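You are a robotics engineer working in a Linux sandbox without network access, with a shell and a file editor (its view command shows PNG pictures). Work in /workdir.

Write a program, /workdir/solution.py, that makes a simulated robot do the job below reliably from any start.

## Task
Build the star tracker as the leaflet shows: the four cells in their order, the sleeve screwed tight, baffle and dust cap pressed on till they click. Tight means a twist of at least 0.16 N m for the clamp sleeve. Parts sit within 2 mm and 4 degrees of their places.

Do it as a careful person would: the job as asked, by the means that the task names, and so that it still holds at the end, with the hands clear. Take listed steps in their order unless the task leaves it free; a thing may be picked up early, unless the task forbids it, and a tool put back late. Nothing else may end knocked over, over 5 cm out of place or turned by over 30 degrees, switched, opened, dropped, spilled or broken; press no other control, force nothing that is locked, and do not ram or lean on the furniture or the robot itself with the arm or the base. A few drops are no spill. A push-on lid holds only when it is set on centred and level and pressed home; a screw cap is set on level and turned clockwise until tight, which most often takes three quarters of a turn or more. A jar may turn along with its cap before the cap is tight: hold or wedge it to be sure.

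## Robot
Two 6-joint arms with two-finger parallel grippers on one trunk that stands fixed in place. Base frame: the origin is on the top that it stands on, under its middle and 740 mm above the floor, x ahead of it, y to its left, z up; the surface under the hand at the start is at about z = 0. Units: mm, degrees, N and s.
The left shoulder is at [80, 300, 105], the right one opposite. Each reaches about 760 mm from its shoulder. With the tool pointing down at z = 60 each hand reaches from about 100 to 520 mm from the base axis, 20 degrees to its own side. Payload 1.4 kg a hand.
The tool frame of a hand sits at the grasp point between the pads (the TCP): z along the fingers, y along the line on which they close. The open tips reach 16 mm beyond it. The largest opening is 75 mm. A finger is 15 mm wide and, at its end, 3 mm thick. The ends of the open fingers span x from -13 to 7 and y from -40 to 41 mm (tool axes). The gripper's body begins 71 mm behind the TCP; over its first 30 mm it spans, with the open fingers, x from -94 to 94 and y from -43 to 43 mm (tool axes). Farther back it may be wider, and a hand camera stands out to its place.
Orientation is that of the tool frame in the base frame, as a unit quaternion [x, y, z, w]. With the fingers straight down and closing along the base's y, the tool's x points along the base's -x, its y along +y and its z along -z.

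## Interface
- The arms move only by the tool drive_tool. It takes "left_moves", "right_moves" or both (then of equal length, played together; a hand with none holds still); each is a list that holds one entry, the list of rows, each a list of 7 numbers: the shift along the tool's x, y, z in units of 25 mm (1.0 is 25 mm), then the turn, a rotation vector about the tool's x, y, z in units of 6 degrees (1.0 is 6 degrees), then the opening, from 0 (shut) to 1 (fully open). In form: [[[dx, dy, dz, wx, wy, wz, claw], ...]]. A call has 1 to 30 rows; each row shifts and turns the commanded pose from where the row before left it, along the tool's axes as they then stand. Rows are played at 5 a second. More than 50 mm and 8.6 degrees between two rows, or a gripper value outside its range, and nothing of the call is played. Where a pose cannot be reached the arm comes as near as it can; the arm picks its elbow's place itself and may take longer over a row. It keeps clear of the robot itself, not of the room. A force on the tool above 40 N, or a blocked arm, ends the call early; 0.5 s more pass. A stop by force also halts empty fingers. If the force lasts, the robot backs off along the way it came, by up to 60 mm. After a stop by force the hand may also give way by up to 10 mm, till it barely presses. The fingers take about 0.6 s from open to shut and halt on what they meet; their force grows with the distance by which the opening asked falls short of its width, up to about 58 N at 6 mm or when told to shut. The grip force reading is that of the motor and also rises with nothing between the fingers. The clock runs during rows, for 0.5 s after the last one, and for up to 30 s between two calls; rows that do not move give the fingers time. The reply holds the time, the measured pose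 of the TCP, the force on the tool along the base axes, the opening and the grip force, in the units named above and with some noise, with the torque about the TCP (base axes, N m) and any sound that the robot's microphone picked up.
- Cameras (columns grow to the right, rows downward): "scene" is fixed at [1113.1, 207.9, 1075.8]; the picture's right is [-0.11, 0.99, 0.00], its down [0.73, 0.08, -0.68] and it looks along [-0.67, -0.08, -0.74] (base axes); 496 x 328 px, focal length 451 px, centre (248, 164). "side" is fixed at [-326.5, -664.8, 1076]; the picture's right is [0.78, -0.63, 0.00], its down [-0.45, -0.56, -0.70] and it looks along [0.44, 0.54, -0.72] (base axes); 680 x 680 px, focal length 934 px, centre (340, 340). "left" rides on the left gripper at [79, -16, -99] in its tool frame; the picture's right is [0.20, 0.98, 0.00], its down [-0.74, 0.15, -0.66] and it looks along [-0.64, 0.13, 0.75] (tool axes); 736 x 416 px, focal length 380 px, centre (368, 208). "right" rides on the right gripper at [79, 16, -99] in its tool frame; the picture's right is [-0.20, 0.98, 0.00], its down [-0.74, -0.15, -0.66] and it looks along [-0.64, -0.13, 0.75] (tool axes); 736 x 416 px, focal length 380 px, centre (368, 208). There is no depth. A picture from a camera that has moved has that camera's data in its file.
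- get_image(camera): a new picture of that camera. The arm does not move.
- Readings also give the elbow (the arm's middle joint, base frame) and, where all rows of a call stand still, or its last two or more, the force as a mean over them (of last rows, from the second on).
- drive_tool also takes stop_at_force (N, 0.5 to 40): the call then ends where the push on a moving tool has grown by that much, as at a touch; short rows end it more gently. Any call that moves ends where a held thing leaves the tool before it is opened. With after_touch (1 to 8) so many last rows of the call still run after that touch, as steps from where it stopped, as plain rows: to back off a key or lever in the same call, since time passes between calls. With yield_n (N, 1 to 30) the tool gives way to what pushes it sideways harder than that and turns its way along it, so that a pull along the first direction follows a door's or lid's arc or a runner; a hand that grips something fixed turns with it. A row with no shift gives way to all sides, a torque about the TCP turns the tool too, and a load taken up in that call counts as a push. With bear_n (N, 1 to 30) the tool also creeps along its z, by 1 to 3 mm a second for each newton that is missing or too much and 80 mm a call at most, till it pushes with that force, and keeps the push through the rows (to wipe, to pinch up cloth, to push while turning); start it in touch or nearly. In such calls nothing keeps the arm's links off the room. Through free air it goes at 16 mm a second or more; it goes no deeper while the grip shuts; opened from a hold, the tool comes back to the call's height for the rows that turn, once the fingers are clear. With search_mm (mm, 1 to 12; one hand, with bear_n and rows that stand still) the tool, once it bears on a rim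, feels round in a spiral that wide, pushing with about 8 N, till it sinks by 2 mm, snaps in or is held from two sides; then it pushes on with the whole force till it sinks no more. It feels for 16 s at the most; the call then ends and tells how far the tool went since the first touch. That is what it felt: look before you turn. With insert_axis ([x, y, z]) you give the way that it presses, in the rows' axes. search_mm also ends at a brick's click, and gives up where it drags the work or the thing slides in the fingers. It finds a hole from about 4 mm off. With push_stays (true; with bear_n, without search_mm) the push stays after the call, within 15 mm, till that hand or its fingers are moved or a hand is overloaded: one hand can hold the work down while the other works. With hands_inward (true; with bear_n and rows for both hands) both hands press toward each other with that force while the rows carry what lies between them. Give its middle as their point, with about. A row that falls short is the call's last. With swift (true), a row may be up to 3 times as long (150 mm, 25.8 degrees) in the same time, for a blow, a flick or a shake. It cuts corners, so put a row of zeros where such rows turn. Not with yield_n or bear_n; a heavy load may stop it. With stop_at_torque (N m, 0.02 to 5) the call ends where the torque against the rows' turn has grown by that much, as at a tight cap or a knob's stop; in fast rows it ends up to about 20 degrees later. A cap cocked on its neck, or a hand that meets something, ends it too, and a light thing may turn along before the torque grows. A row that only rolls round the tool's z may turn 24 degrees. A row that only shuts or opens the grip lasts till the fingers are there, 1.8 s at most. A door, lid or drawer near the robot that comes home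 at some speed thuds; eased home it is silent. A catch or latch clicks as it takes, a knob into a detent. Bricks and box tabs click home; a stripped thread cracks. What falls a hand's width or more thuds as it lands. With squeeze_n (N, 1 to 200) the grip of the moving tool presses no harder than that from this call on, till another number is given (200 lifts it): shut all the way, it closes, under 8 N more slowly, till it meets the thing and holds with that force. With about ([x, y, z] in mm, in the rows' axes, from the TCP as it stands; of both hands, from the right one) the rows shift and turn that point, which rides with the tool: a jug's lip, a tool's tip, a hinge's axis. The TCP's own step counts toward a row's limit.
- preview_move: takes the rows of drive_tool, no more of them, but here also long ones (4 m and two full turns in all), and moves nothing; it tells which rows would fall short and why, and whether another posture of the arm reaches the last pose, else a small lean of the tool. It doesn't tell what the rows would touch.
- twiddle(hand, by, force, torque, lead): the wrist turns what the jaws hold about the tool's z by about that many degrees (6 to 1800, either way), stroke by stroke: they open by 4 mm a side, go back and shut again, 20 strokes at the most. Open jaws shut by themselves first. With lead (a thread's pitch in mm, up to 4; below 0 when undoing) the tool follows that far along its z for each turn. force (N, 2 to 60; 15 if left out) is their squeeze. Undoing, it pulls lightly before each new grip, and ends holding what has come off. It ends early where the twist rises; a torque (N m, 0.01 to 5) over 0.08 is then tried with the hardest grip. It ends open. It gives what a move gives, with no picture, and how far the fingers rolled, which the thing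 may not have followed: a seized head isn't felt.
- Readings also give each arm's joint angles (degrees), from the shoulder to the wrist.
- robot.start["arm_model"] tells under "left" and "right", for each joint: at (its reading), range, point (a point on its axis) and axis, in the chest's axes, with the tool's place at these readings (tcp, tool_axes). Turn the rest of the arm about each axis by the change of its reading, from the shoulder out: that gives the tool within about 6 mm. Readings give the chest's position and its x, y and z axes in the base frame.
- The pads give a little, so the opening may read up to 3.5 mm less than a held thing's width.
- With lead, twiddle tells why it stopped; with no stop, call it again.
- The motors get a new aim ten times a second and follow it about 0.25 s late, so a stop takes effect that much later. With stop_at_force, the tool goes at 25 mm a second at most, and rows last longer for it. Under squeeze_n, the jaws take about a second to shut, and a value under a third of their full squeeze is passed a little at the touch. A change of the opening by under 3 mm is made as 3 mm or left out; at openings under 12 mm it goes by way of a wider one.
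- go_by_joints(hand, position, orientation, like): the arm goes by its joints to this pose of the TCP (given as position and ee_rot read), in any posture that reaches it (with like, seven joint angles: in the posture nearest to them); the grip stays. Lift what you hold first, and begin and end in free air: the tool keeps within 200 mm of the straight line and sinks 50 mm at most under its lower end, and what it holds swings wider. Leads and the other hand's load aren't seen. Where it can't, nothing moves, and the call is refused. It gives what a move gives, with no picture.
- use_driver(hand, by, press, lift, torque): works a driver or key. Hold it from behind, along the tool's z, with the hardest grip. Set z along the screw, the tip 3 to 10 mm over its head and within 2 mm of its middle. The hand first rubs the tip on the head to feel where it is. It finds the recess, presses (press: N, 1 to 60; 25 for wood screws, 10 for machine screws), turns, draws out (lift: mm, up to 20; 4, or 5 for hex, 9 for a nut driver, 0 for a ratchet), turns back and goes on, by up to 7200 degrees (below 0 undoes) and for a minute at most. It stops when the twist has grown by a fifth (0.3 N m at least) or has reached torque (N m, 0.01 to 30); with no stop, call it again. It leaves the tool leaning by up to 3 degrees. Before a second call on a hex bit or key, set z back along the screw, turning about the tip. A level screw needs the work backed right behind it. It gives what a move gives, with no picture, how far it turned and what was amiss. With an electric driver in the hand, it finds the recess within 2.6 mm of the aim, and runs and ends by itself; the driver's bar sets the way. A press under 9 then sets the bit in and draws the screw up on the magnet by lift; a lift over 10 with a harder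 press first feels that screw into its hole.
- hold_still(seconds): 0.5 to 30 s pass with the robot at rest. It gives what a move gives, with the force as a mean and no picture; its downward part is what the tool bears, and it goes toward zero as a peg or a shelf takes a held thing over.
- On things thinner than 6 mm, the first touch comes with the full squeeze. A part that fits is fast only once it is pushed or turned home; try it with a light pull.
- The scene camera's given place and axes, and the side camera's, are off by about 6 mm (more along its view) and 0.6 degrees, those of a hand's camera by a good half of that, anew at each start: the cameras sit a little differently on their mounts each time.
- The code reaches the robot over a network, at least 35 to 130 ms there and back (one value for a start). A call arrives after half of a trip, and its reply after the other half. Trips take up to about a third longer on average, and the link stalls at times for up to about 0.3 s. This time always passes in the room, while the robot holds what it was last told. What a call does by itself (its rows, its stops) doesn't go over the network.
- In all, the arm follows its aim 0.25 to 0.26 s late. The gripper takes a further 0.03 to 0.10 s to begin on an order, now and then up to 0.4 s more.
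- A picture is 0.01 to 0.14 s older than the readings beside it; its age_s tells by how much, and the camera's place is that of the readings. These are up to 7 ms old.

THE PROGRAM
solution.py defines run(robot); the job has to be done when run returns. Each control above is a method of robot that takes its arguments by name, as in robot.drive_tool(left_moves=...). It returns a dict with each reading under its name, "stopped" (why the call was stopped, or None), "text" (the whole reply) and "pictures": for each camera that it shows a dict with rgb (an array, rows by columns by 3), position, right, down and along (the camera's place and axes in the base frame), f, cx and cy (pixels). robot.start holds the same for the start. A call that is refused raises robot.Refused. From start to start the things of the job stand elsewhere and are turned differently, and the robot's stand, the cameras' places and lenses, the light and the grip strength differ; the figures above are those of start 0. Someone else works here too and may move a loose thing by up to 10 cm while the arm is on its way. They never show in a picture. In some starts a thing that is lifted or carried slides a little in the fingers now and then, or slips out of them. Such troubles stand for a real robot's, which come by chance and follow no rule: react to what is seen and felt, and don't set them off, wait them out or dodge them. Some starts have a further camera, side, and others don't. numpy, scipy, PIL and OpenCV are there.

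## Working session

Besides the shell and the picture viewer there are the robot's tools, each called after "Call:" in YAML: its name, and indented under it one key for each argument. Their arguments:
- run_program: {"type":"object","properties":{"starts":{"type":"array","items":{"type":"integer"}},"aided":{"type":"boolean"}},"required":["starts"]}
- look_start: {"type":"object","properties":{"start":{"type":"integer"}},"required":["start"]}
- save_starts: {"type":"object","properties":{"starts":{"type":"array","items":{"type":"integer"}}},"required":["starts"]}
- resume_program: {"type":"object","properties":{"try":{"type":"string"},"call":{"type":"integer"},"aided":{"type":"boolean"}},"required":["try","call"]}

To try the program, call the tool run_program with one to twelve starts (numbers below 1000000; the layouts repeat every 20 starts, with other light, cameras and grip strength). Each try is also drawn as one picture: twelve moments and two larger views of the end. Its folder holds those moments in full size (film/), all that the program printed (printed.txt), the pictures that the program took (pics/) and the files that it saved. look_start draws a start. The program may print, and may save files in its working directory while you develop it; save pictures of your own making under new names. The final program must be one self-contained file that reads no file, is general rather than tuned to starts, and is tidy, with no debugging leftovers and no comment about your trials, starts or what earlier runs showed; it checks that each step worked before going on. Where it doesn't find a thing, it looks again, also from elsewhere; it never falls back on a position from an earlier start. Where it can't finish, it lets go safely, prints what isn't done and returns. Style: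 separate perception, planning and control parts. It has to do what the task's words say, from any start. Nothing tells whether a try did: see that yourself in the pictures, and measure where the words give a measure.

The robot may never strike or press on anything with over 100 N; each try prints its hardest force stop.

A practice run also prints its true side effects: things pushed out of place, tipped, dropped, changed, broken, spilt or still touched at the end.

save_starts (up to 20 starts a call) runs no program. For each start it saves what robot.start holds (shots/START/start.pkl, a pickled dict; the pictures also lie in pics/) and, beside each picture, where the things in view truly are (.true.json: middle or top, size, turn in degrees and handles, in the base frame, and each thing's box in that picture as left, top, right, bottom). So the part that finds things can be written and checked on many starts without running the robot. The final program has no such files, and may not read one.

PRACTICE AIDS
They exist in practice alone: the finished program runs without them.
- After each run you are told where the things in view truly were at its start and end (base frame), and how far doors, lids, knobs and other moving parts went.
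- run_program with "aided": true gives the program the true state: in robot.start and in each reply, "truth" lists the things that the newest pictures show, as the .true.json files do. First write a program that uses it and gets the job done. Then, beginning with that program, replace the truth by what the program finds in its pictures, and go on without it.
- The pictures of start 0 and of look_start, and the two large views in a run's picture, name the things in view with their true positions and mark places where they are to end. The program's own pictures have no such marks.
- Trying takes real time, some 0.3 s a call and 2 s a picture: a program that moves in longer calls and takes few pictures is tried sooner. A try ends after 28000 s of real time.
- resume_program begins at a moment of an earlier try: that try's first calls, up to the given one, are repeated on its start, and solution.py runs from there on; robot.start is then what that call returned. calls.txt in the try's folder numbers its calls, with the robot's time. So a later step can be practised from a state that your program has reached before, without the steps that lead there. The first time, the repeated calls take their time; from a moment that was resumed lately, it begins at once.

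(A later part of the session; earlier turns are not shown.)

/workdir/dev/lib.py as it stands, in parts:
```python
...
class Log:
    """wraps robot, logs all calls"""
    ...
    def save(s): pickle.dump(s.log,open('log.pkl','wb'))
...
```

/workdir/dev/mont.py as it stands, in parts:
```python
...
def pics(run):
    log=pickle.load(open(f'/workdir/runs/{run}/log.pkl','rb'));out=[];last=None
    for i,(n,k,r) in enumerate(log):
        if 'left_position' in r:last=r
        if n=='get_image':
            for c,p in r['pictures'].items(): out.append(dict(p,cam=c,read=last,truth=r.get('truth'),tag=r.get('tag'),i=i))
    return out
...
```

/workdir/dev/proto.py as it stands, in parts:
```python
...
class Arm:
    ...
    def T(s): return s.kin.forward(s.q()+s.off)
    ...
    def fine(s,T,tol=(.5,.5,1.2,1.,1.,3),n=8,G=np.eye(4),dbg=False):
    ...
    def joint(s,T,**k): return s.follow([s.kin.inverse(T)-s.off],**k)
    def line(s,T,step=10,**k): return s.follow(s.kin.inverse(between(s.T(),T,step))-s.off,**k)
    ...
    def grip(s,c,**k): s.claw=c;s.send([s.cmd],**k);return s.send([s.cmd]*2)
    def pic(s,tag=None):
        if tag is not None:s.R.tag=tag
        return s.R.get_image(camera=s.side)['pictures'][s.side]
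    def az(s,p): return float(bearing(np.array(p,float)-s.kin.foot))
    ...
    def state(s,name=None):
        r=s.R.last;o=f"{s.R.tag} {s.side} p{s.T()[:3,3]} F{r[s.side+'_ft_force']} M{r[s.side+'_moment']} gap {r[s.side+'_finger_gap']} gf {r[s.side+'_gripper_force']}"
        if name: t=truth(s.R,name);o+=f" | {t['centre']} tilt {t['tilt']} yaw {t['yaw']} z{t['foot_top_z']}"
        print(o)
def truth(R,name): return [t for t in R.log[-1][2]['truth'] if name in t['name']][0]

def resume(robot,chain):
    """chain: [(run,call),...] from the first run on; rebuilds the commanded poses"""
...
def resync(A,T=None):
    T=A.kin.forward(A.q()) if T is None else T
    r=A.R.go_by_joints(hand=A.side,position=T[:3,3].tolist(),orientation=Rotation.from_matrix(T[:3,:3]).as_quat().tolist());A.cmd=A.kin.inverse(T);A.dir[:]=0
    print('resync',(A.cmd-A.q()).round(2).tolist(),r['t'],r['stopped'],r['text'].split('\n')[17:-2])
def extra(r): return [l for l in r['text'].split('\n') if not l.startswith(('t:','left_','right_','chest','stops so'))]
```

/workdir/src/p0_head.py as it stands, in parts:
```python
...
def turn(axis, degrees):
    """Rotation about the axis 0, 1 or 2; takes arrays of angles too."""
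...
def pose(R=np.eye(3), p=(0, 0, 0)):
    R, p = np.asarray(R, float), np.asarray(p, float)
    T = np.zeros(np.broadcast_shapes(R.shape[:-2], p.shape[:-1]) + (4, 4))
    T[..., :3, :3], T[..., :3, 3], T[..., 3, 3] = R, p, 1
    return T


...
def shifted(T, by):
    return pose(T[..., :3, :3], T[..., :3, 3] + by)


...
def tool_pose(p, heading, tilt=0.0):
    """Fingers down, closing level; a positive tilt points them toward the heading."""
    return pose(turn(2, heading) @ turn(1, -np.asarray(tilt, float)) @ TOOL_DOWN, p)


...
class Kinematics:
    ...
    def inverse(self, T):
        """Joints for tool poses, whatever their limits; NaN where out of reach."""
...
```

View /workdir/dev/v/a.png

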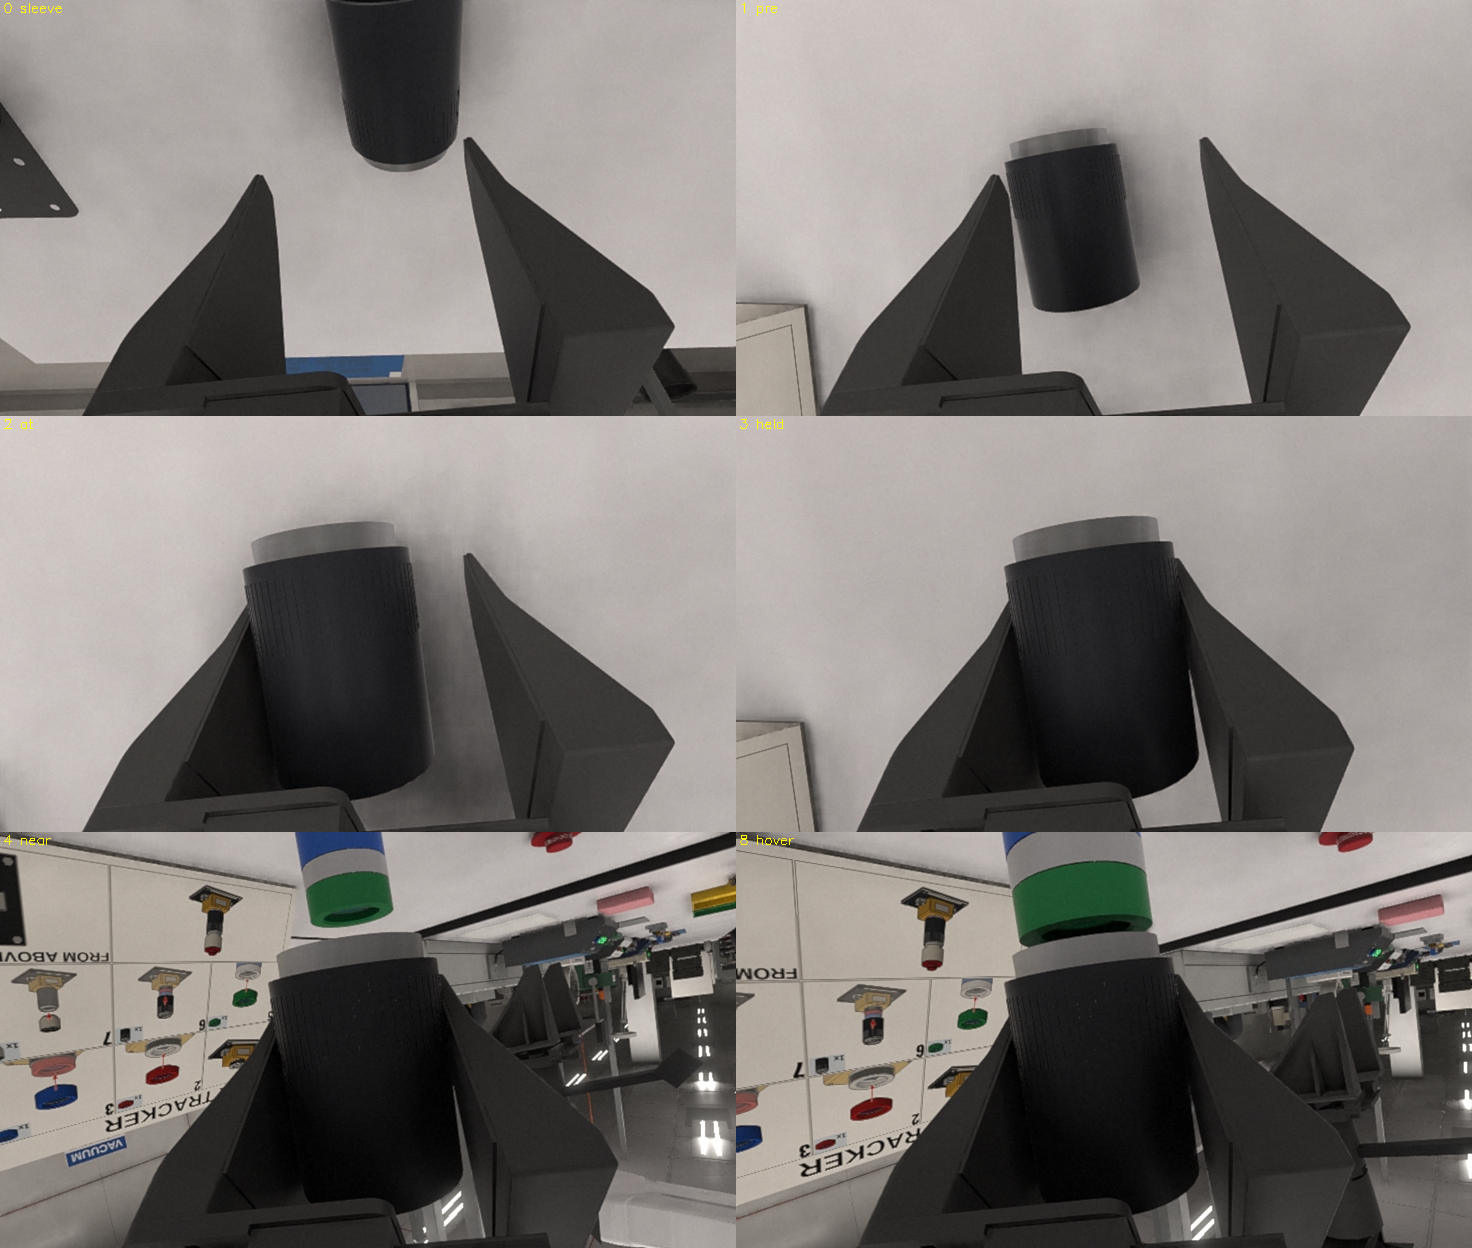

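```bash
cd /workdir; cat > solution.py <<'E'
import sys;sys.path.insert(0,'/workdir/dev')
from proto import *
def run(robot):
    sys.stdout=open('out.txt','w',buffering=1)
    R=Log(robot);L=Arm(R,'left');Q=Arm(R,'right')
    try:
        resync(Q,tool_pose([295,-285,110],-82,0));Q.pic('sleeve')
        for i in range(3): R.hold_still(seconds=2);Q.pic();Q.state('sleeve')
        t=truth(R,'sleeve');print(t);c=np.array(t['centre']);hd=t['yaw']%180-90;a=turn(2,hd)[:,0];g=c-a*12
        G=tool_pose(g,hd,-35);print(Q.kin.inverse(G))
        Q.joint(shifted(G,[0,0,60]));Q.pic('pre');Q.line(G);print(Q.fine(G,(1.2,1.2,1.5,1.5,1.5,4),n=3));Q.pic('at');Q.grip(0,squeeze_n=40);Q.state('sleeve')
        B=np.array([281,21,0.]);az=Q.az(B)
        Q.line(shifted(Q.T(),[0,0,50]));Q.pic('held');Q.state('sleeve')
        Q.joint(tool_pose([280,-220,140],20,20));Q.joint(tool_pose(B+[-40,-60,175],az,55));Q.pic('near');Q.state('sleeve')
        H=tool_pose(B+[0,0,160],az,55);Q.line(H);Q.pic('hover');Q.state('sleeve')
        for i in range(2):
            t=truth(R,'sleeve');H=shifted(Q.T(),np.r_[B[:2]-t['centre'][:2],125-t['foot_top_z'][0]]);Q.fine(H,n=3);Q.pic('hover');Q.state('sleeve')
        H=Q.T()
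        for d in(12,30,50,60,66,72,78):
            r=Q.line(shifted(H,[0,0,-d]),4);Q.pic(f'down{d}');Q.state('sleeve');print(extra(r))
    finally: R.save()
E
```

```text
(no output)
```

Call:
resume_program:
  try: "010_start8"
  call: 152
  aided: true

```text
start 8: the program ran to its end; ended at 249 s after 46 calls; force stops 0; side effects: st sleeve is still touched; picture: runs/012_start8/film.png
truly, at the start (base frame, mm): filter cell middle [157.0, -86.0, 9.0], turned -26.0 degrees; thick lens cell middle [305.0, 164.0, 13.0], turned 146.0 degrees; aperture cell middle [67.0, 104.0, 8.0], turned 106.0 degrees; thin lens cell middle [227.0, 153.0, 10.0], turned 166.0 degrees; clamp sleeve middle [437.0, -13.0, 28.0], turned 167.0 degrees; light baffle middle [342.0, -121.0, 28.0], turned -145.0 degrees; dust cap middle [254.0, 371.0, 12.0], turned -12.0 degrees; leaflet middle [608.0, -14.0, 133.0], turned -91.0 degrees
truly, at the end (base frame, mm): filter cell middle [761.0, 645.0, 20.0], turned -16.0 degrees; thick lens cell middle [773.0, 619.0, 13.0], turned 146.0 degrees; aperture cell middle [367.0, 158.0, 19.0], turned -171.0 degrees; thin lens cell middle [389.0, 151.0, 10.0], turned 154.0 degrees; clamp sleeve middle [282.0, 24.0, 101.0], turned 179.0 degrees; light baffle middle [342.0, -121.0, 28.0], turned -145.0 degrees; dust cap middle [254.0, 371.0, 12.0], turned -12.0 degrees; leaflet middle [608.0, -14.0, 133.0], turned -91.0 degrees
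```

```bash
cd /workdir; cat runs/012_start8/out.txt | cut -c1-250; python3 dev/mont.py 012 "[4,5,6,10,12,17]" 2 1
```

```text
resync [-0.47, -0.59, -0.78, 1.86, 1.99, 2.24] 198.8 None []
sleeve right p[ 298.3 -286.   100.2] F[-1.3, 0.2, -2.4] M[-0.07, -0.05, 0.04] gap 74.9 gf 0.2 | [331.0, -278.0, 28.0] tilt 90 yaw 8.0 z[-11.0, 67.0]
sleeve right p[ 298.5 -286.1  100.5] F[0.0, -0.1, -2.8] M[-0.05, -0.07, 0.09] gap 74.9 gf 0.1 | [331.0, -278.0, 28.0] tilt 90 yaw 8.0 z[-11.0, 67.0]
sleeve right p[ 298.7 -286.2  100.7] F[-0.2, -0.5, -1.5] M[-0.09, -0.08, 0.05] gap 74.9 gf 0.1 | [331.0, -278.0, 28.0] tilt 90 yaw 8.0 z[-11.0, 67.0]
{'name': 'clamp sleeve', 'centre': [331.0, -278.0, 28.0], 'size': [56.0, 56.0, 79.0], 'yaw': 8.0, 'tilt': 90, 'foot_top_z': [-11.0, 67.0]}
[-18.5  21.4 116.4  59.5  30.9  58.7]
(2, array([-0.2,  0.1, -0.8,  1. ,  0.2,  1. ]))
at right p[ 330.1 -266.5   28.2] F[-0.1, 0.0, 3.4] M[0.02, 0.05, 0.01] gap 55.0 gf 34.2 | [328.0, -279.0, 28.0] tilt 90 yaw 7.0 z[-11.0, 67.0]
held right p[ 330.6 -268.    74.8] F[-0.3, -0.7, -4.2] M[0.07, -0.11, -0.04] gap 55.0 gf 35.1 | [328.0, -280.0, 74.0] tilt 89 yaw 8.0 z[34.0, 114.0]
near right p[235.1 -40.5 170.8] F[3.4, 1.2, 1.1] M[-0.07, 0.14, 0.02] gap 54.6 gf 34.5 | [237.0, -36.0, 177.0] tilt 4 yaw -180.0 z[135.0, 218.0]
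hover right p[279.4  23.4 155.4] F[-2.5, -1.7, -3.4] M[-0.03, 0.02, 0.04] gap 54.6 gf 34.5 | [281.0, 27.0, 160.0] tilt 3 yaw -180.0 z[120.0, 201.0]
hover right p[279.6  17.3 159.6] F[1.0, 1.1, -4.2] M[0.05, -0.05, 0.02] gap 54.6 gf 34.4 | [282.0, 21.0, 164.0] tilt 4 yaw 178.0 z[123.0, 205.0]
hover right p[279.   17.1 163.4] F[-1.5, -2.1, -3.4] M[0.06, -0.12, -0.07] gap 54.6 gf 34.2 | [282.0, 21.0, 169.0] tilt 3 yaw 178.0 z[128.0, 209.0]
down12 right p[277.4  15.3 150.8] F[-0.2, 0.3, 2.1] M[-0.08, 0.05, 0.0] gap 54.6 gf 34.7 | [281.0, 19.0, 156.0] tilt 4 yaw 178.0 z[115.0, 198.0]
["right joints allow a turn about the tool's z of: [120.0, -120.0]"]
down30 right p[278.4  17.7 132.7] F[-0.1, 0.3, 2.0] M[-0.1, 0.02, -0.02] gap 54.6 gf 34.7 | [281.0, 21.0, 138.0] tilt 3 yaw 178.0 z[96.0, 179.0]
["right joints allow a turn about the tool's z of: [120.0, -120.0]"]
down50 right p[279.1  17.2 114.4] F[0.5, -0.1, 1.8] M[-0.09, 0.11, 0.07] gap 54.6 gf 34.1 | [282.0, 21.0, 120.0] tilt 3 yaw 178.0 z[79.0, 161.0]
["right joints allow a turn about the tool's z of: [120.0, -120.0]"]
down60 right p[278.4  16.2 102.1] F[-1.1, 0.2, 0.7] M[-0.05, 0.06, 0.04] gap 54.6 gf 34.0 | [281.0, 20.0, 108.0] tilt 3 yaw 178.0 z[67.0, 149.0]
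["right joints allow a turn about the tool's z of: [120.0, -120.0]"]
down66 right p[279.1  17.4  97.9] F[-0.9, 0.2, 1.1] M[-0.09, 0.06, 0.07] gap 54.6 gf 33.8 | [282.0, 21.0, 103.0] tilt 3 yaw 178.0 z[62.0, 144.0]
["right joints allow a turn about the tool's z of: [120.0, -120.0]"]
down72 right p[279.5  18.5  95.6] F[-1.6, -1.2, 3.8] M[-0.12, 0.13, -0.02] gap 54.6 gf 34.8 | [282.0, 22.0, 101.0] tilt 2 yaw 178.0 z[61.0, 142.0]
["right joints allow a turn about the tool's z of: [120.0, -120.0]"]
down78 right p[279.4  19.5  94.8] F[-3.6, -3.8, 5.8] M[-0.18, 0.29, 0.03] gap 54.6 gf 34.7 | [282.0, 24.0, 101.0] tilt 3 yaw 179.0 z[60.0, 141.0]
["right joints allow a turn about the tool's z of: [120.0, -120.0]"]
```

View /workdir/dev/v/a.png

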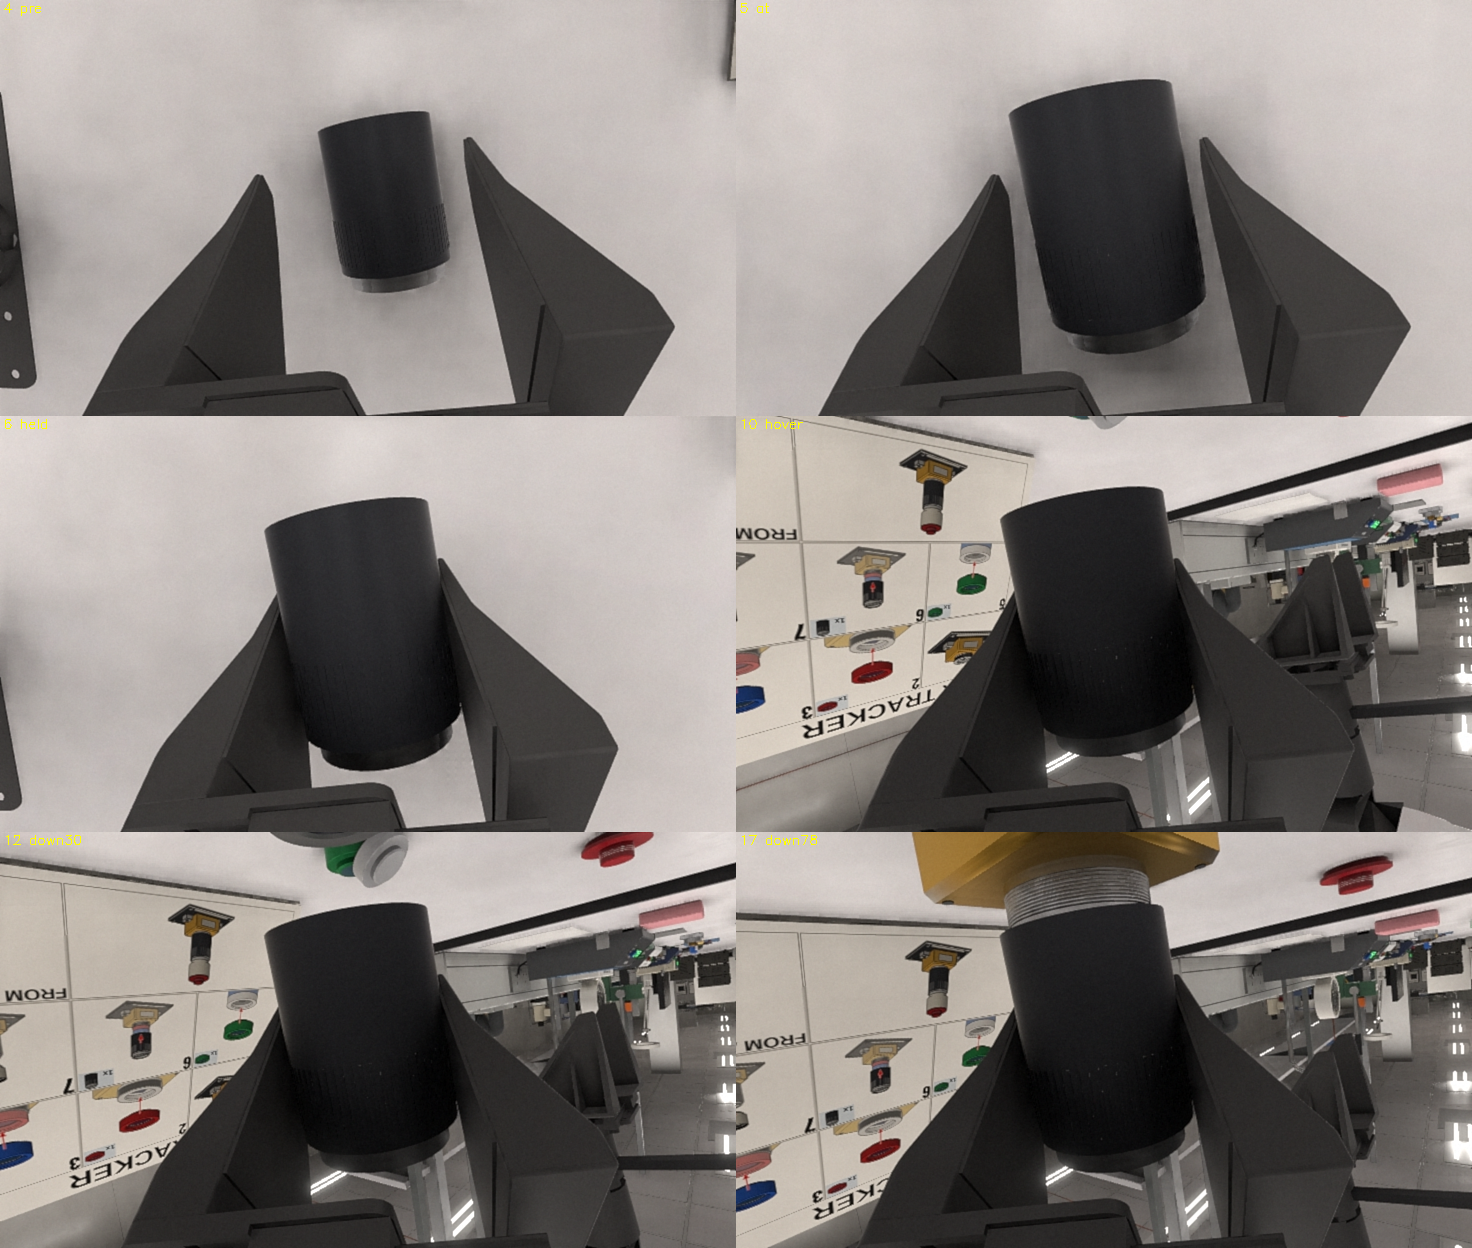

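```bash
cd /workdir; python3 dev/mont.py 012 "[7,8]" 2 1; python3 - <<'E'
import sys;sys.path.insert(0,'/workdir/dev')
from geo import *
P=pics('012_start8')
for i in(7,8): print([(t['name'],t['centre'],t['tilt']) for t in P[i]['truth']])
E
```

```text
[('filter cell', [280.0, 20.0, 66.0], 0), ('thick lens cell', [280.0, 20.0, 82.0], 0), ('aperture cell', [281.0, 21.0, 97.0], 0), ('thin lens cell', [281.0, 21.0, 110.0], 0), ('clamp sleeve', [237.0, -36.0, 177.0], 4), ('light baffle', [342.0, -121.0, 28.0], 0), ('dust cap', [254.0, 371.0, 12.0], 0), ('leaflet', [608.0, -14.0, 133.0], 0)]
[('filter cell', [320.0, 203.0, 23.0], 84), ('thick lens cell', [333.0, 187.0, 23.0], 90), ('aperture cell', [367.0, 158.0, 19.0], 145), ('thin lens cell', [389.0, 151.0, 10.0], 180), ('clamp sleeve', [281.0, 27.0, 160.0], 3), ('light baffle', [342.0, -121.0, 28.0], 0), ('dust cap', [254.0, 371.0, 12.0], 0), ('leaflet', [608.0, -14.0, 133.0], 0)]
```

View /workdir/dev/v/a.png

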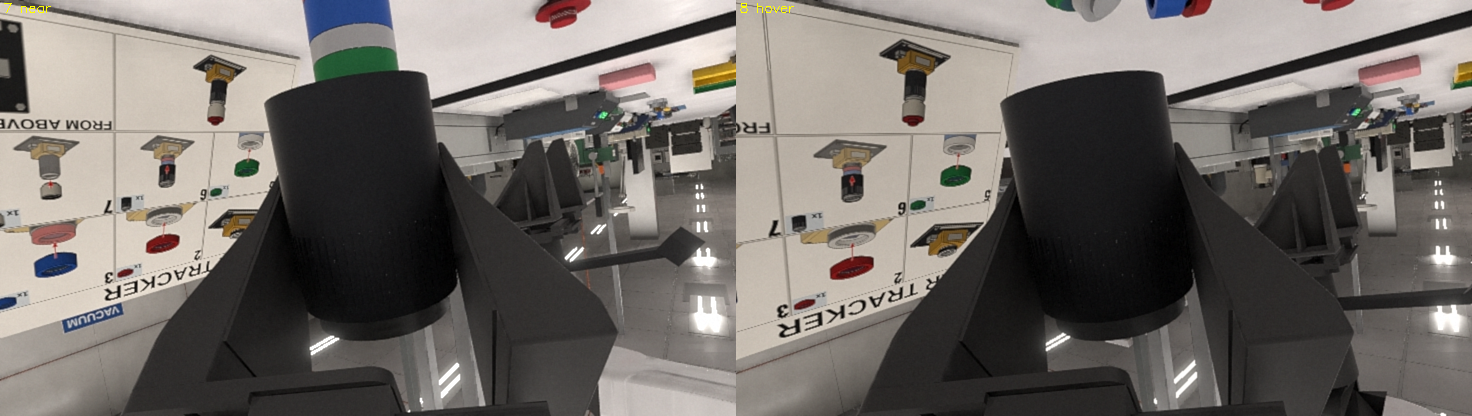

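```bash
cd /workdir; grep -n get_image runs/012_start8/calls.txt | tail -12 | head -3; cat > solution.py <<'E'
import sys;sys.path.insert(0,'/workdir/dev')
from proto import *
def run(robot):
    sys.stdout=open('out.txt','w',buffering=1)
    R=Log(robot);L=Arm(R,'left');Q=Arm(R,'right');Q.claw=0
    try:
        B=np.array([280.5,20.5,0.]);az=Q.az(B)
        resync(Q,tool_pose(B+[-40,-60,195],az,53));Q.pic('near')
        H=tool_pose(B+[0,0,180],az,52);Q.line(H);Q.pic('hover');Q.state('sleeve')
        for i in range(3):
            t=truth(R,'sleeve');H=shifted(Q.T(),np.r_[B[:2]-t['centre'][:2],127-t['foot_top_z'][0]]);Q.fine(H,n=3);Q.pic('hover');Q.state('sleeve')
        for d in(12,30,50,60,66,72):
            r=Q.line(shifted(H,[0,0,-d]),4);Q.pic(f'down{d}');Q.state('sleeve');print([(t['centre'],t['tilt']) for t in R.log[-1][2]['truth'] if 'cell' in t['name']])
        Q.grip(1);Q.pic('open');Q.state('sleeve')
        Q.line(Q.T()@pose(p=[0,0,-60]));Q.pic('back');Q.state('sleeve')
        Q.joint(tool_pose(B+[-10,-15,180],az,20));Q.pic('top');Q.state('sleeve')
    finally: R.save()
E
```

```text
171:171 220.3 s get_image
174:174 226.8 s get_image
176:176 229.5 s get_image
```

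Call:
resume_program:
  try: "012_start8"
  call: 171
  aided: true

```text
start 8: the program ran to its end; ended at 268 s after 41 calls; force stops 2, the hardest at 66 N; side effects: none; picture: runs/013_start8/film.png
truly, at the start (base frame, mm): filter cell middle [157.0, -86.0, 9.0], turned -26.0 degrees; thick lens cell middle [305.0, 164.0, 13.0], turned 146.0 degrees; aperture cell middle [67.0, 104.0, 8.0], turned 106.0 degrees; thin lens cell middle [227.0, 153.0, 10.0], turned 166.0 degrees; clamp sleeve middle [437.0, -13.0, 28.0], turned 167.0 degrees; light baffle middle [342.0, -121.0, 28.0], turned -145.0 degrees; dust cap middle [254.0, 371.0, 12.0], turned -12.0 degrees; leaflet middle [608.0, -14.0, 133.0], turned -91.0 degrees
truly, at the end (base frame, mm): filter cell middle [352.0, 12.0, 22.0], turned -102.0 degrees; thick lens cell middle [367.0, 9.0, 22.0], turned 78.0 degrees; aperture cell middle [385.0, 5.0, 22.0], turned 79.0 degrees; thin lens cell middle [457.0, -15.0, 10.0], turned 4.0 degrees; clamp sleeve middle [336.0, -271.0, 28.0], turned 9.0 degrees; light baffle middle [342.0, -121.0, 28.0], turned -145.0 degrees; dust cap middle [254.0, 371.0, 12.0], turned -12.0 degrees; leaflet middle [608.0, -14.0, 133.0], turned -91.0 degrees
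```

```bash
cd /workdir; cat runs/013_start8/out.txt | cut -c1-250
```

```text
resync [0.12, -0.4, 0.83, -1.85, -2.1, -2.17] 222.0 None []
hover right p[281.3  17.7 176.3] F[-3.2, -3.8, -2.9] M[-0.1, 0.11, -0.05] gap 0.0 gf 25.6 | [336.0, -271.0, 28.0] tilt 90 yaw 9.0 z[-9.0, 65.0]
hover right p[225.5  33.6 108.2] F[1.4, 3.5, 2.2] M[-0.1, 0.06, 0.05] gap 0.0 gf 25.9 | [336.0, -271.0, 28.0] tilt 90 yaw 9.0 z[-9.0, 65.0]
STOP stopped in row 2 (right hand): the force on the tool passed its limit at 41 N (the readings are from after the stop); the commanded pose is now the measured one hover
hover right p[161.6 -59.7  30.7] F[-1.7, -4.4, 8.9] M[-1.49, 1.15, 0.17] gap 0.0 gf 0.0 | [336.0, -271.0, 28.0] tilt 90 yaw 9.0 z[-9.0, 65.0]
hover right p[117.5  35.9  33.4] F[2.1, -3.7, 0.8] M[-0.12, 0.0, 0.08] gap 0.0 gf 0.0 | [336.0, -271.0, 28.0] tilt 90 yaw 9.0 z[-9.0, 65.0]
down12 right p[117.3  36.3  33.7] F[1.2, -3.8, 1.0] M[-0.1, -0.01, 0.08] gap 0.0 gf 0.0 | [336.0, -271.0, 28.0] tilt 90 yaw 9.0 z[-9.0, 65.0]
[([280.0, 20.0, 66.0], 0), ([280.0, 20.0, 82.0], 0), ([281.0, 21.0, 97.0], 0), ([281.0, 21.0, 110.0], 0)]
STOP stopped in row 6 (right hand): the force on the tool passed its limit at 66 N (the readings are from after the stop); the commanded pose is now the measured one down12
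down30 right p[117.9  20.2  64.5] F[0.5, -6.1, 5.3] M[-0.67, 0.55, 0.33] gap 0.0 gf 0.2 | [336.0, -271.0, 28.0] tilt 90 yaw 9.0 z[-9.0, 65.0]
[([280.0, 20.0, 66.0], 0), ([280.0, 20.0, 82.0], 0), ([281.0, 21.0, 97.0], 0), ([281.0, 21.0, 110.0], 0)]
down50 right p[113.9  44.   53.2] F[1.2, -8.8, 6.5] M[-0.98, 0.67, 0.47] gap 0.0 gf 0.0 | [336.0, -271.0, 28.0] tilt 90 yaw 9.0 z[-9.0, 65.0]
[([280.0, 20.0, 66.0], 0), ([280.0, 20.0, 82.0], 0), ([281.0, 21.0, 97.0], 0), ([281.0, 21.0, 110.0], 0)]
down60 right p[113.9  45.4  55. ] F[1.8, -12.2, 13.2] M[-1.96, 1.31, 0.86] gap 0.0 gf 0.1 | [336.0, -271.0, 28.0] tilt 90 yaw 9.0 z[-9.0, 65.0]
[([280.0, 20.0, 66.0], 0), ([280.0, 20.0, 82.0], 0), ([281.0, 21.0, 97.0], 0), ([281.0, 21.0, 110.0], 0)]
down66 right p[116.4  45.3  57.4] F[2.8, -8.1, 8.2] M[-1.1, 0.79, 0.6] gap 0.0 gf 0.1 | [336.0, -271.0, 28.0] tilt 90 yaw 9.0 z[-9.0, 65.0]
[([280.0, 20.0, 66.0], 0), ([280.0, 20.0, 82.0], 0), ([281.0, 21.0, 97.0], 0), ([281.0, 21.0, 110.0], 0)]
down72 right p[117.1  43.8  59.2] F[3.9, -14.3, 12.8] M[-1.42, 1.39, 1.23] gap 0.0 gf 0.0 | [336.0, -271.0, 28.0] tilt 90 yaw 9.0 z[-9.0, 65.0]
[([280.0, 20.0, 66.0], 0), ([280.0, 20.0, 82.0], 0), ([281.0, 21.0, 97.0], 0), ([281.0, 21.0, 110.0], 0)]
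open right p[117.1  43.9  59.1] F[3.0, -12.4, 10.4] M[-1.24, 1.22, 1.12] gap 74.9 gf 0.0 | [336.0, -271.0, 28.0] tilt 90 yaw 9.0 z[-9.0, 65.0]
back right p[124.    9.3  73.6] F[3.4, 5.1, 5.5] M[-0.5, 0.46, 0.07] gap 74.9 gf 0.1 | [336.0, -271.0, 28.0] tilt 90 yaw 9.0 z[-9.0, 65.0]
top right p[301.3   6.9 147.7] F[-3.3, -3.5, -2.1] M[0.02, -0.09, -0.09] gap 74.9 gf 0.1 | [336.0, -271.0, 28.0] tilt 90 yaw 9.0 z[-9.0, 65.0]
```

```bash
cd /workdir
cat > solution.py <<'E'
import sys;sys.path.insert(0,'/workdir/dev')
from proto import *
def run(robot):
    sys.stdout=open('out.txt','w',buffering=1)
    R,L,Q=resume(robot,[('009',117)])
    held=lambda:R.last['right_finger_gap']>50
    try:
        c=np.array([437,-13,28.])
        Q.joint(tool_pose([330,-200,150],10,15));Q.joint(tool_pose([420,-30,110],-13,25));Q.line(tool_pose(c+[0,0,45],-13,15));Q.pic('sleeve')
        Q.line(tool_pose(c,-13,10));Q.fine(tool_pose(c,-13,10),(1.2,1.2,1.5,1.5,1.5,4),n=3);Q.grip(0,squeeze_n=40);Q.state('sleeve');assert held()
        Q.line(tool_pose(c+[-20,-10,80],-13,25));Q.joint(tool_pose([370,-200,130],-20,20));Q.joint(tool_pose([300,-300,70],-85,10));assert held()
        Q.line(tool_pose([300,-300,26],-85,10));Q.grip(.8);Q.grip(1);Q.line(tool_pose([300,-300,100],-85,0));R.hold_still(seconds=5);Q.pic('down');Q.state('sleeve')
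        t=truth(R,'sleeve');c=np.array(t['centre']);hd=(t['yaw']+90)%180-180;a=turn(2,hd)[:,0];g=c-a*15
        G=tool_pose(g,hd,-35);print(hd,Q.kin.inverse(G))
        Q.joint(shifted(G,[0,0,60]));Q.pic('pre');Q.line(G);Q.fine(G,(1.2,1.2,1.5,1.5,1.5,4),n=3);Q.pic('at');Q.grip(0,squeeze_n=40);Q.state('sleeve');assert held()
        B=np.array([280.5,20.5,0.]);az=Q.az(B)
        Q.line(shifted(Q.T(),[0,0,50]));Q.pic('held');Q.state('sleeve')
        Q.joint(tool_pose([280,-220,160],20,20));Q.joint(tool_pose(B+[-40,-60,195],az,52));Q.pic('near');Q.state('sleeve');assert held()
        H=tool_pose(B+[0,0,180],az,52);Q.line(H);Q.pic('hover');Q.state('sleeve')
        for i in range(3):
            assert held()
            t=truth(R,'sleeve');H=shifted(Q.T(),np.r_[B[:2]-t['centre'][:2],127-t['foot_top_z'][0]]);Q.fine(H,n=3);Q.pic('hover');Q.state('sleeve')
        for d in(12,30,50,60,66,72):
            r=Q.line(shifted(H,[0,0,-d]),4);Q.pic(f'down{d}');Q.state('sleeve');print([(t['centre'],t['tilt']) for t in R.log[-1][2]['truth'] if 'cell' in t['name']])
        Q.grip(1);Q.pic('open');Q.state('sleeve')
        Q.line(Q.T()@pose(p=[0,0,-60]));Q.pic('back');Q.state('sleeve')
        Q.joint(tool_pose(B+[-10,-15,180],az,20));Q.pic('top');Q.state('sleeve')
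        t=truth(R,'sleeve');z=t['foot_top_z'][1]-22
        Q.line(tool_pose(B+[0,0,z+20],az,5));G=tool_pose(B+[0,0,z],az,0);print(Q.kin.inverse(G));Q.line(G);print(Q.fine(G));Q.pic('grip');Q.state('sleeve')
        for k in range(4):
            r=R.twiddle(hand='right',by=360,force=30,torque=0.2,lead=1.);print(r['t'],r['stopped'],extra(r));Q.pic('tw');Q.state('sleeve')
            if r['stopped']:break
    except AssertionError: print('lost')
    finally: R.save()
E
```

```text
(no output)
```

Call:
resume_program:
  try: "009_start8"
  call: 117
  aided: true

```text
start 8: the program ran to its end; ended at 360 s after 72 calls; force stops 0; side effects: st sleeve is still touched; picture: runs/014_start8/film.png
truly, at the start (base frame, mm): filter cell middle [157.0, -86.0, 9.0], turned -26.0 degrees; thick lens cell middle [305.0, 164.0, 13.0], turned 146.0 degrees; aperture cell middle [67.0, 104.0, 8.0], turned 106.0 degrees; thin lens cell middle [227.0, 153.0, 10.0], turned 166.0 degrees; clamp sleeve middle [437.0, -13.0, 28.0], turned 167.0 degrees; light baffle middle [342.0, -121.0, 28.0], turned -145.0 degrees; dust cap middle [254.0, 371.0, 12.0], turned -12.0 degrees; leaflet middle [608.0, -14.0, 133.0], turned -91.0 degrees
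truly, at the end (base frame, mm): filter cell middle [280.0, 20.0, 66.0], turned -35.0 degrees; thick lens cell middle [281.0, 20.0, 82.0], turned 124.0 degrees; aperture cell middle [281.0, 20.0, 97.0], turned 96.0 degrees; thin lens cell middle [281.0, 20.0, 110.0], turned 154.0 degrees; clamp sleeve middle [280.0, 20.0, 95.0], turned 105.0 degrees; light baffle middle [342.0, -121.0, 28.0], turned -145.0 degrees; dust cap middle [254.0, 371.0, 12.0], turned -12.0 degrees; leaflet middle [608.0, -14.0, 133.0], turned -91.0 degrees
```

```bash
cd /workdir; cat runs/014_start8/out.txt | cut -c1-450
```

```text
sleeve right p[436.5 -12.7  30.9] F[-2.2, -0.3, 2.2] M[-0.06, -0.15, -0.01] gap 55.8 gf 34.3 | [435.0, -17.0, 28.0] tilt 90 yaw 62.0 z[0.0, 56.0]
down right p[ 302.7 -300.1  103.2] F[0.6, 1.4, -1.7] M[-0.07, -0.04, -0.05] gap 74.9 gf 0.1 | [292.0, -300.0, 27.0] tilt 90 yaw 6.0 z[-5.0, 60.0]
-84.0 [-25.4  16.2 124.4  59.5  29.3  53.3]
at right p[ 289.7 -284.6   26.3] F[0.5, -0.3, 0.6] M[-0.13, -0.06, 0.08] gap 55.0 gf 35.0 | [288.0, -300.0, 28.0] tilt 90 yaw 7.0 z[-5.0, 61.0]
held right p[ 289.8 -284.3   73.7] F[0.3, 1.5, -2.9] M[-0.03, -0.06, 0.04] gap 55.0 gf 34.8 | [288.0, -300.0, 75.0] tilt 90 yaw 6.0 z[42.0, 108.0]
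near right p[234.8 -39.5 195.6] F[2.4, 2.2, 1.4] M[-0.05, 0.11, -0.01] gap 55.0 gf 34.7 | [234.0, -38.0, 210.0] tilt 4 yaw -136.0 z[168.0, 252.0]
hover right p[277.6  21.  174.6] F[-1.6, -3.1, -2.3] M[-0.08, 0.04, 0.08] gap 55.0 gf 33.7 | [277.0, 22.0, 189.0] tilt 5 yaw -137.0 z[146.0, 231.0]
hover right p[281.7  19.2 153.7] F[1.5, 2.2, -1.4] M[-0.09, 0.06, 0.04] gap 55.0 gf 33.9 | [281.0, 20.0, 167.0] tilt 4 yaw -140.0 z[126.0, 209.0]
hover right p[281.6  19.8 155.1] F[1.3, 2.8, -0.4] M[-0.07, 0.06, 0.08] gap 55.0 gf 34.3 | [281.0, 21.0, 168.0] tilt 3 yaw -140.0 z[127.0, 210.0]
hover right p[281.5  20.3 157.8] F[2.3, 3.7, 0.0] M[-0.08, 0.06, 0.06] gap 55.0 gf 34.3 | [281.0, 21.0, 171.0] tilt 3 yaw -140.0 z[131.0, 212.0]
down12 right p[281.9  20.7 146.4] F[-0.2, -0.8, 1.3] M[-0.13, 0.08, 0.04] gap 55.0 gf 34.3 | [281.0, 21.0, 161.0] tilt 2 yaw -140.0 z[120.0, 201.0]
[([280.0, 20.0, 66.0], 0), ([280.0, 20.0, 82.0], 0), ([281.0, 21.0, 97.0], 0), ([281.0, 21.0, 110.0], 0)]
down30 right p[281.3  20.  125.5] F[-1.0, 1.4, 0.6] M[-0.09, 0.1, 0.0] gap 55.0 gf 34.2 | [281.0, 21.0, 140.0] tilt 3 yaw -140.0 z[99.0, 180.0]
[([280.0, 20.0, 66.0], 0), ([280.0, 20.0, 82.0], 0), ([281.0, 20.0, 97.0], 0), ([281.0, 20.0, 110.0], 0)]
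down50 right p[280.5  19.4 104.5] F[0.1, 0.6, 0.8] M[-0.06, 0.12, -0.01] gap 55.0 gf 33.4 | [281.0, 20.0, 119.0] tilt 4 yaw -140.0 z[77.0, 161.0]
[([280.0, 20.0, 66.0], 0), ([280.0, 19.0, 82.0], 0), ([281.0, 20.0, 97.0], 0), ([281.0, 20.0, 110.0], 0)]
down60 right p[280.7  20.1  96. ] F[-0.2, -0.6, 1.5] M[-0.08, 0.11, 0.0] gap 55.0 gf 33.5 | [281.0, 21.0, 110.0] tilt 4 yaw -140.0 z[68.0, 152.0]
[([280.0, 20.0, 66.0], 0), ([280.0, 19.0, 82.0], 0), ([281.0, 19.0, 97.0], 0), ([281.0, 20.0, 110.0], 0)]
down66 right p[280.5  19.3  89.5] F[-0.3, 1.0, 2.2] M[-0.06, 0.13, 0.01] gap 55.0 gf 33.6 | [281.0, 20.0, 104.0] tilt 3 yaw -140.0 z[62.0, 145.0]
[([280.0, 20.0, 66.0], 0), ([280.0, 19.0, 82.0], 0), ([281.0, 19.0, 97.0], 0), ([281.0, 20.0, 110.0], 0)]
down72 right p[281.4  20.6  87.1] F[-1.6, -0.8, 3.1] M[-0.06, 0.1, -0.01] gap 55.0 gf 33.5 | [282.0, 21.0, 102.0] tilt 3 yaw -140.0 z[60.0, 143.0]
[([280.0, 20.0, 66.0], 0), ([281.0, 20.0, 82.0], 0), ([281.0, 20.0, 97.0], 0), ([281.0, 20.0, 110.0], 0)]
open right p[280.8  20.8  87.4] F[-0.4, 0.4, -0.7] M[0.02, 0.02, -0.03] gap 74.9 gf 0.2 | [280.0, 20.0, 95.0] tilt 0 yaw -138.0 z[56.0, 135.0]
back right p[252.8 -17.6 127.7] F[2.7, 1.5, 0.8] M[0.06, -0.06, 0.03] gap 74.9 gf 0.0 | [280.0, 20.0, 95.0] tilt 0 yaw -138.0 z[56.0, 135.0]
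top right p[273.9   3.8 181. ] F[-3.2, -3.7, -3.7] M[0.03, -0.12, -0.05] gap 74.9 gf 0.0 | [280.0, 20.0, 95.0] tilt 0 yaw -138.0 z[56.0, 135.0]
[55.5 38.5 55.8 85.7  0.   0. ]
LIMIT top [53.2 40.5 53.3 89.2  3.2 -0.4]
(1, array([ 0.2,  0.1,  1. , -0.5,  0.2, -0.3]))
grip right p[280.3  20.4 112. ] F[-3.9, -4.5, -1.8] M[0.02, -0.07, -0.02] gap 74.9 gf 0.1 | [280.0, 20.0, 95.0] tilt 0 yaw -138.0 z[56.0, 135.0]
303.0 None ['fingers rolled: 111.0', 'strokes: 5']
tw right p[278.3  22.8  69.3] F[4.8, 2.9, 2.9] M[-0.05, 0.13, 0.03] gap 74.9 gf 0.0 | [280.0, 20.0, 95.0] tilt 0 yaw 130.0 z[56.0, 134.0]
360.2 the arm has no room for the strokes ['fingers rolled: 34.0', 'strokes: 3', 'stopped: the arm has no room for the strokes']
tw right p[277.7  23.3  69.4] F[1.2, 1.3, 1.1] M[0.52, -0.52, 0.05] gap 55.4 gf 27.5 | [280.0, 20.0, 95.0] tilt 0 yaw 105.0 z[56.0, 134.0]
```

```bash
cd /workdir; python3 dev/mont.py 014 "[5,9,11,15,17,18,19,20]" 2 1; grep -n get_image runs/014_start8/calls.txt | tail -4
```

```text
181:181 232.6 s get_image
185:185 237.7 s get_image
187:187 303.1 s get_image
189:189 360.3 s get_image
```

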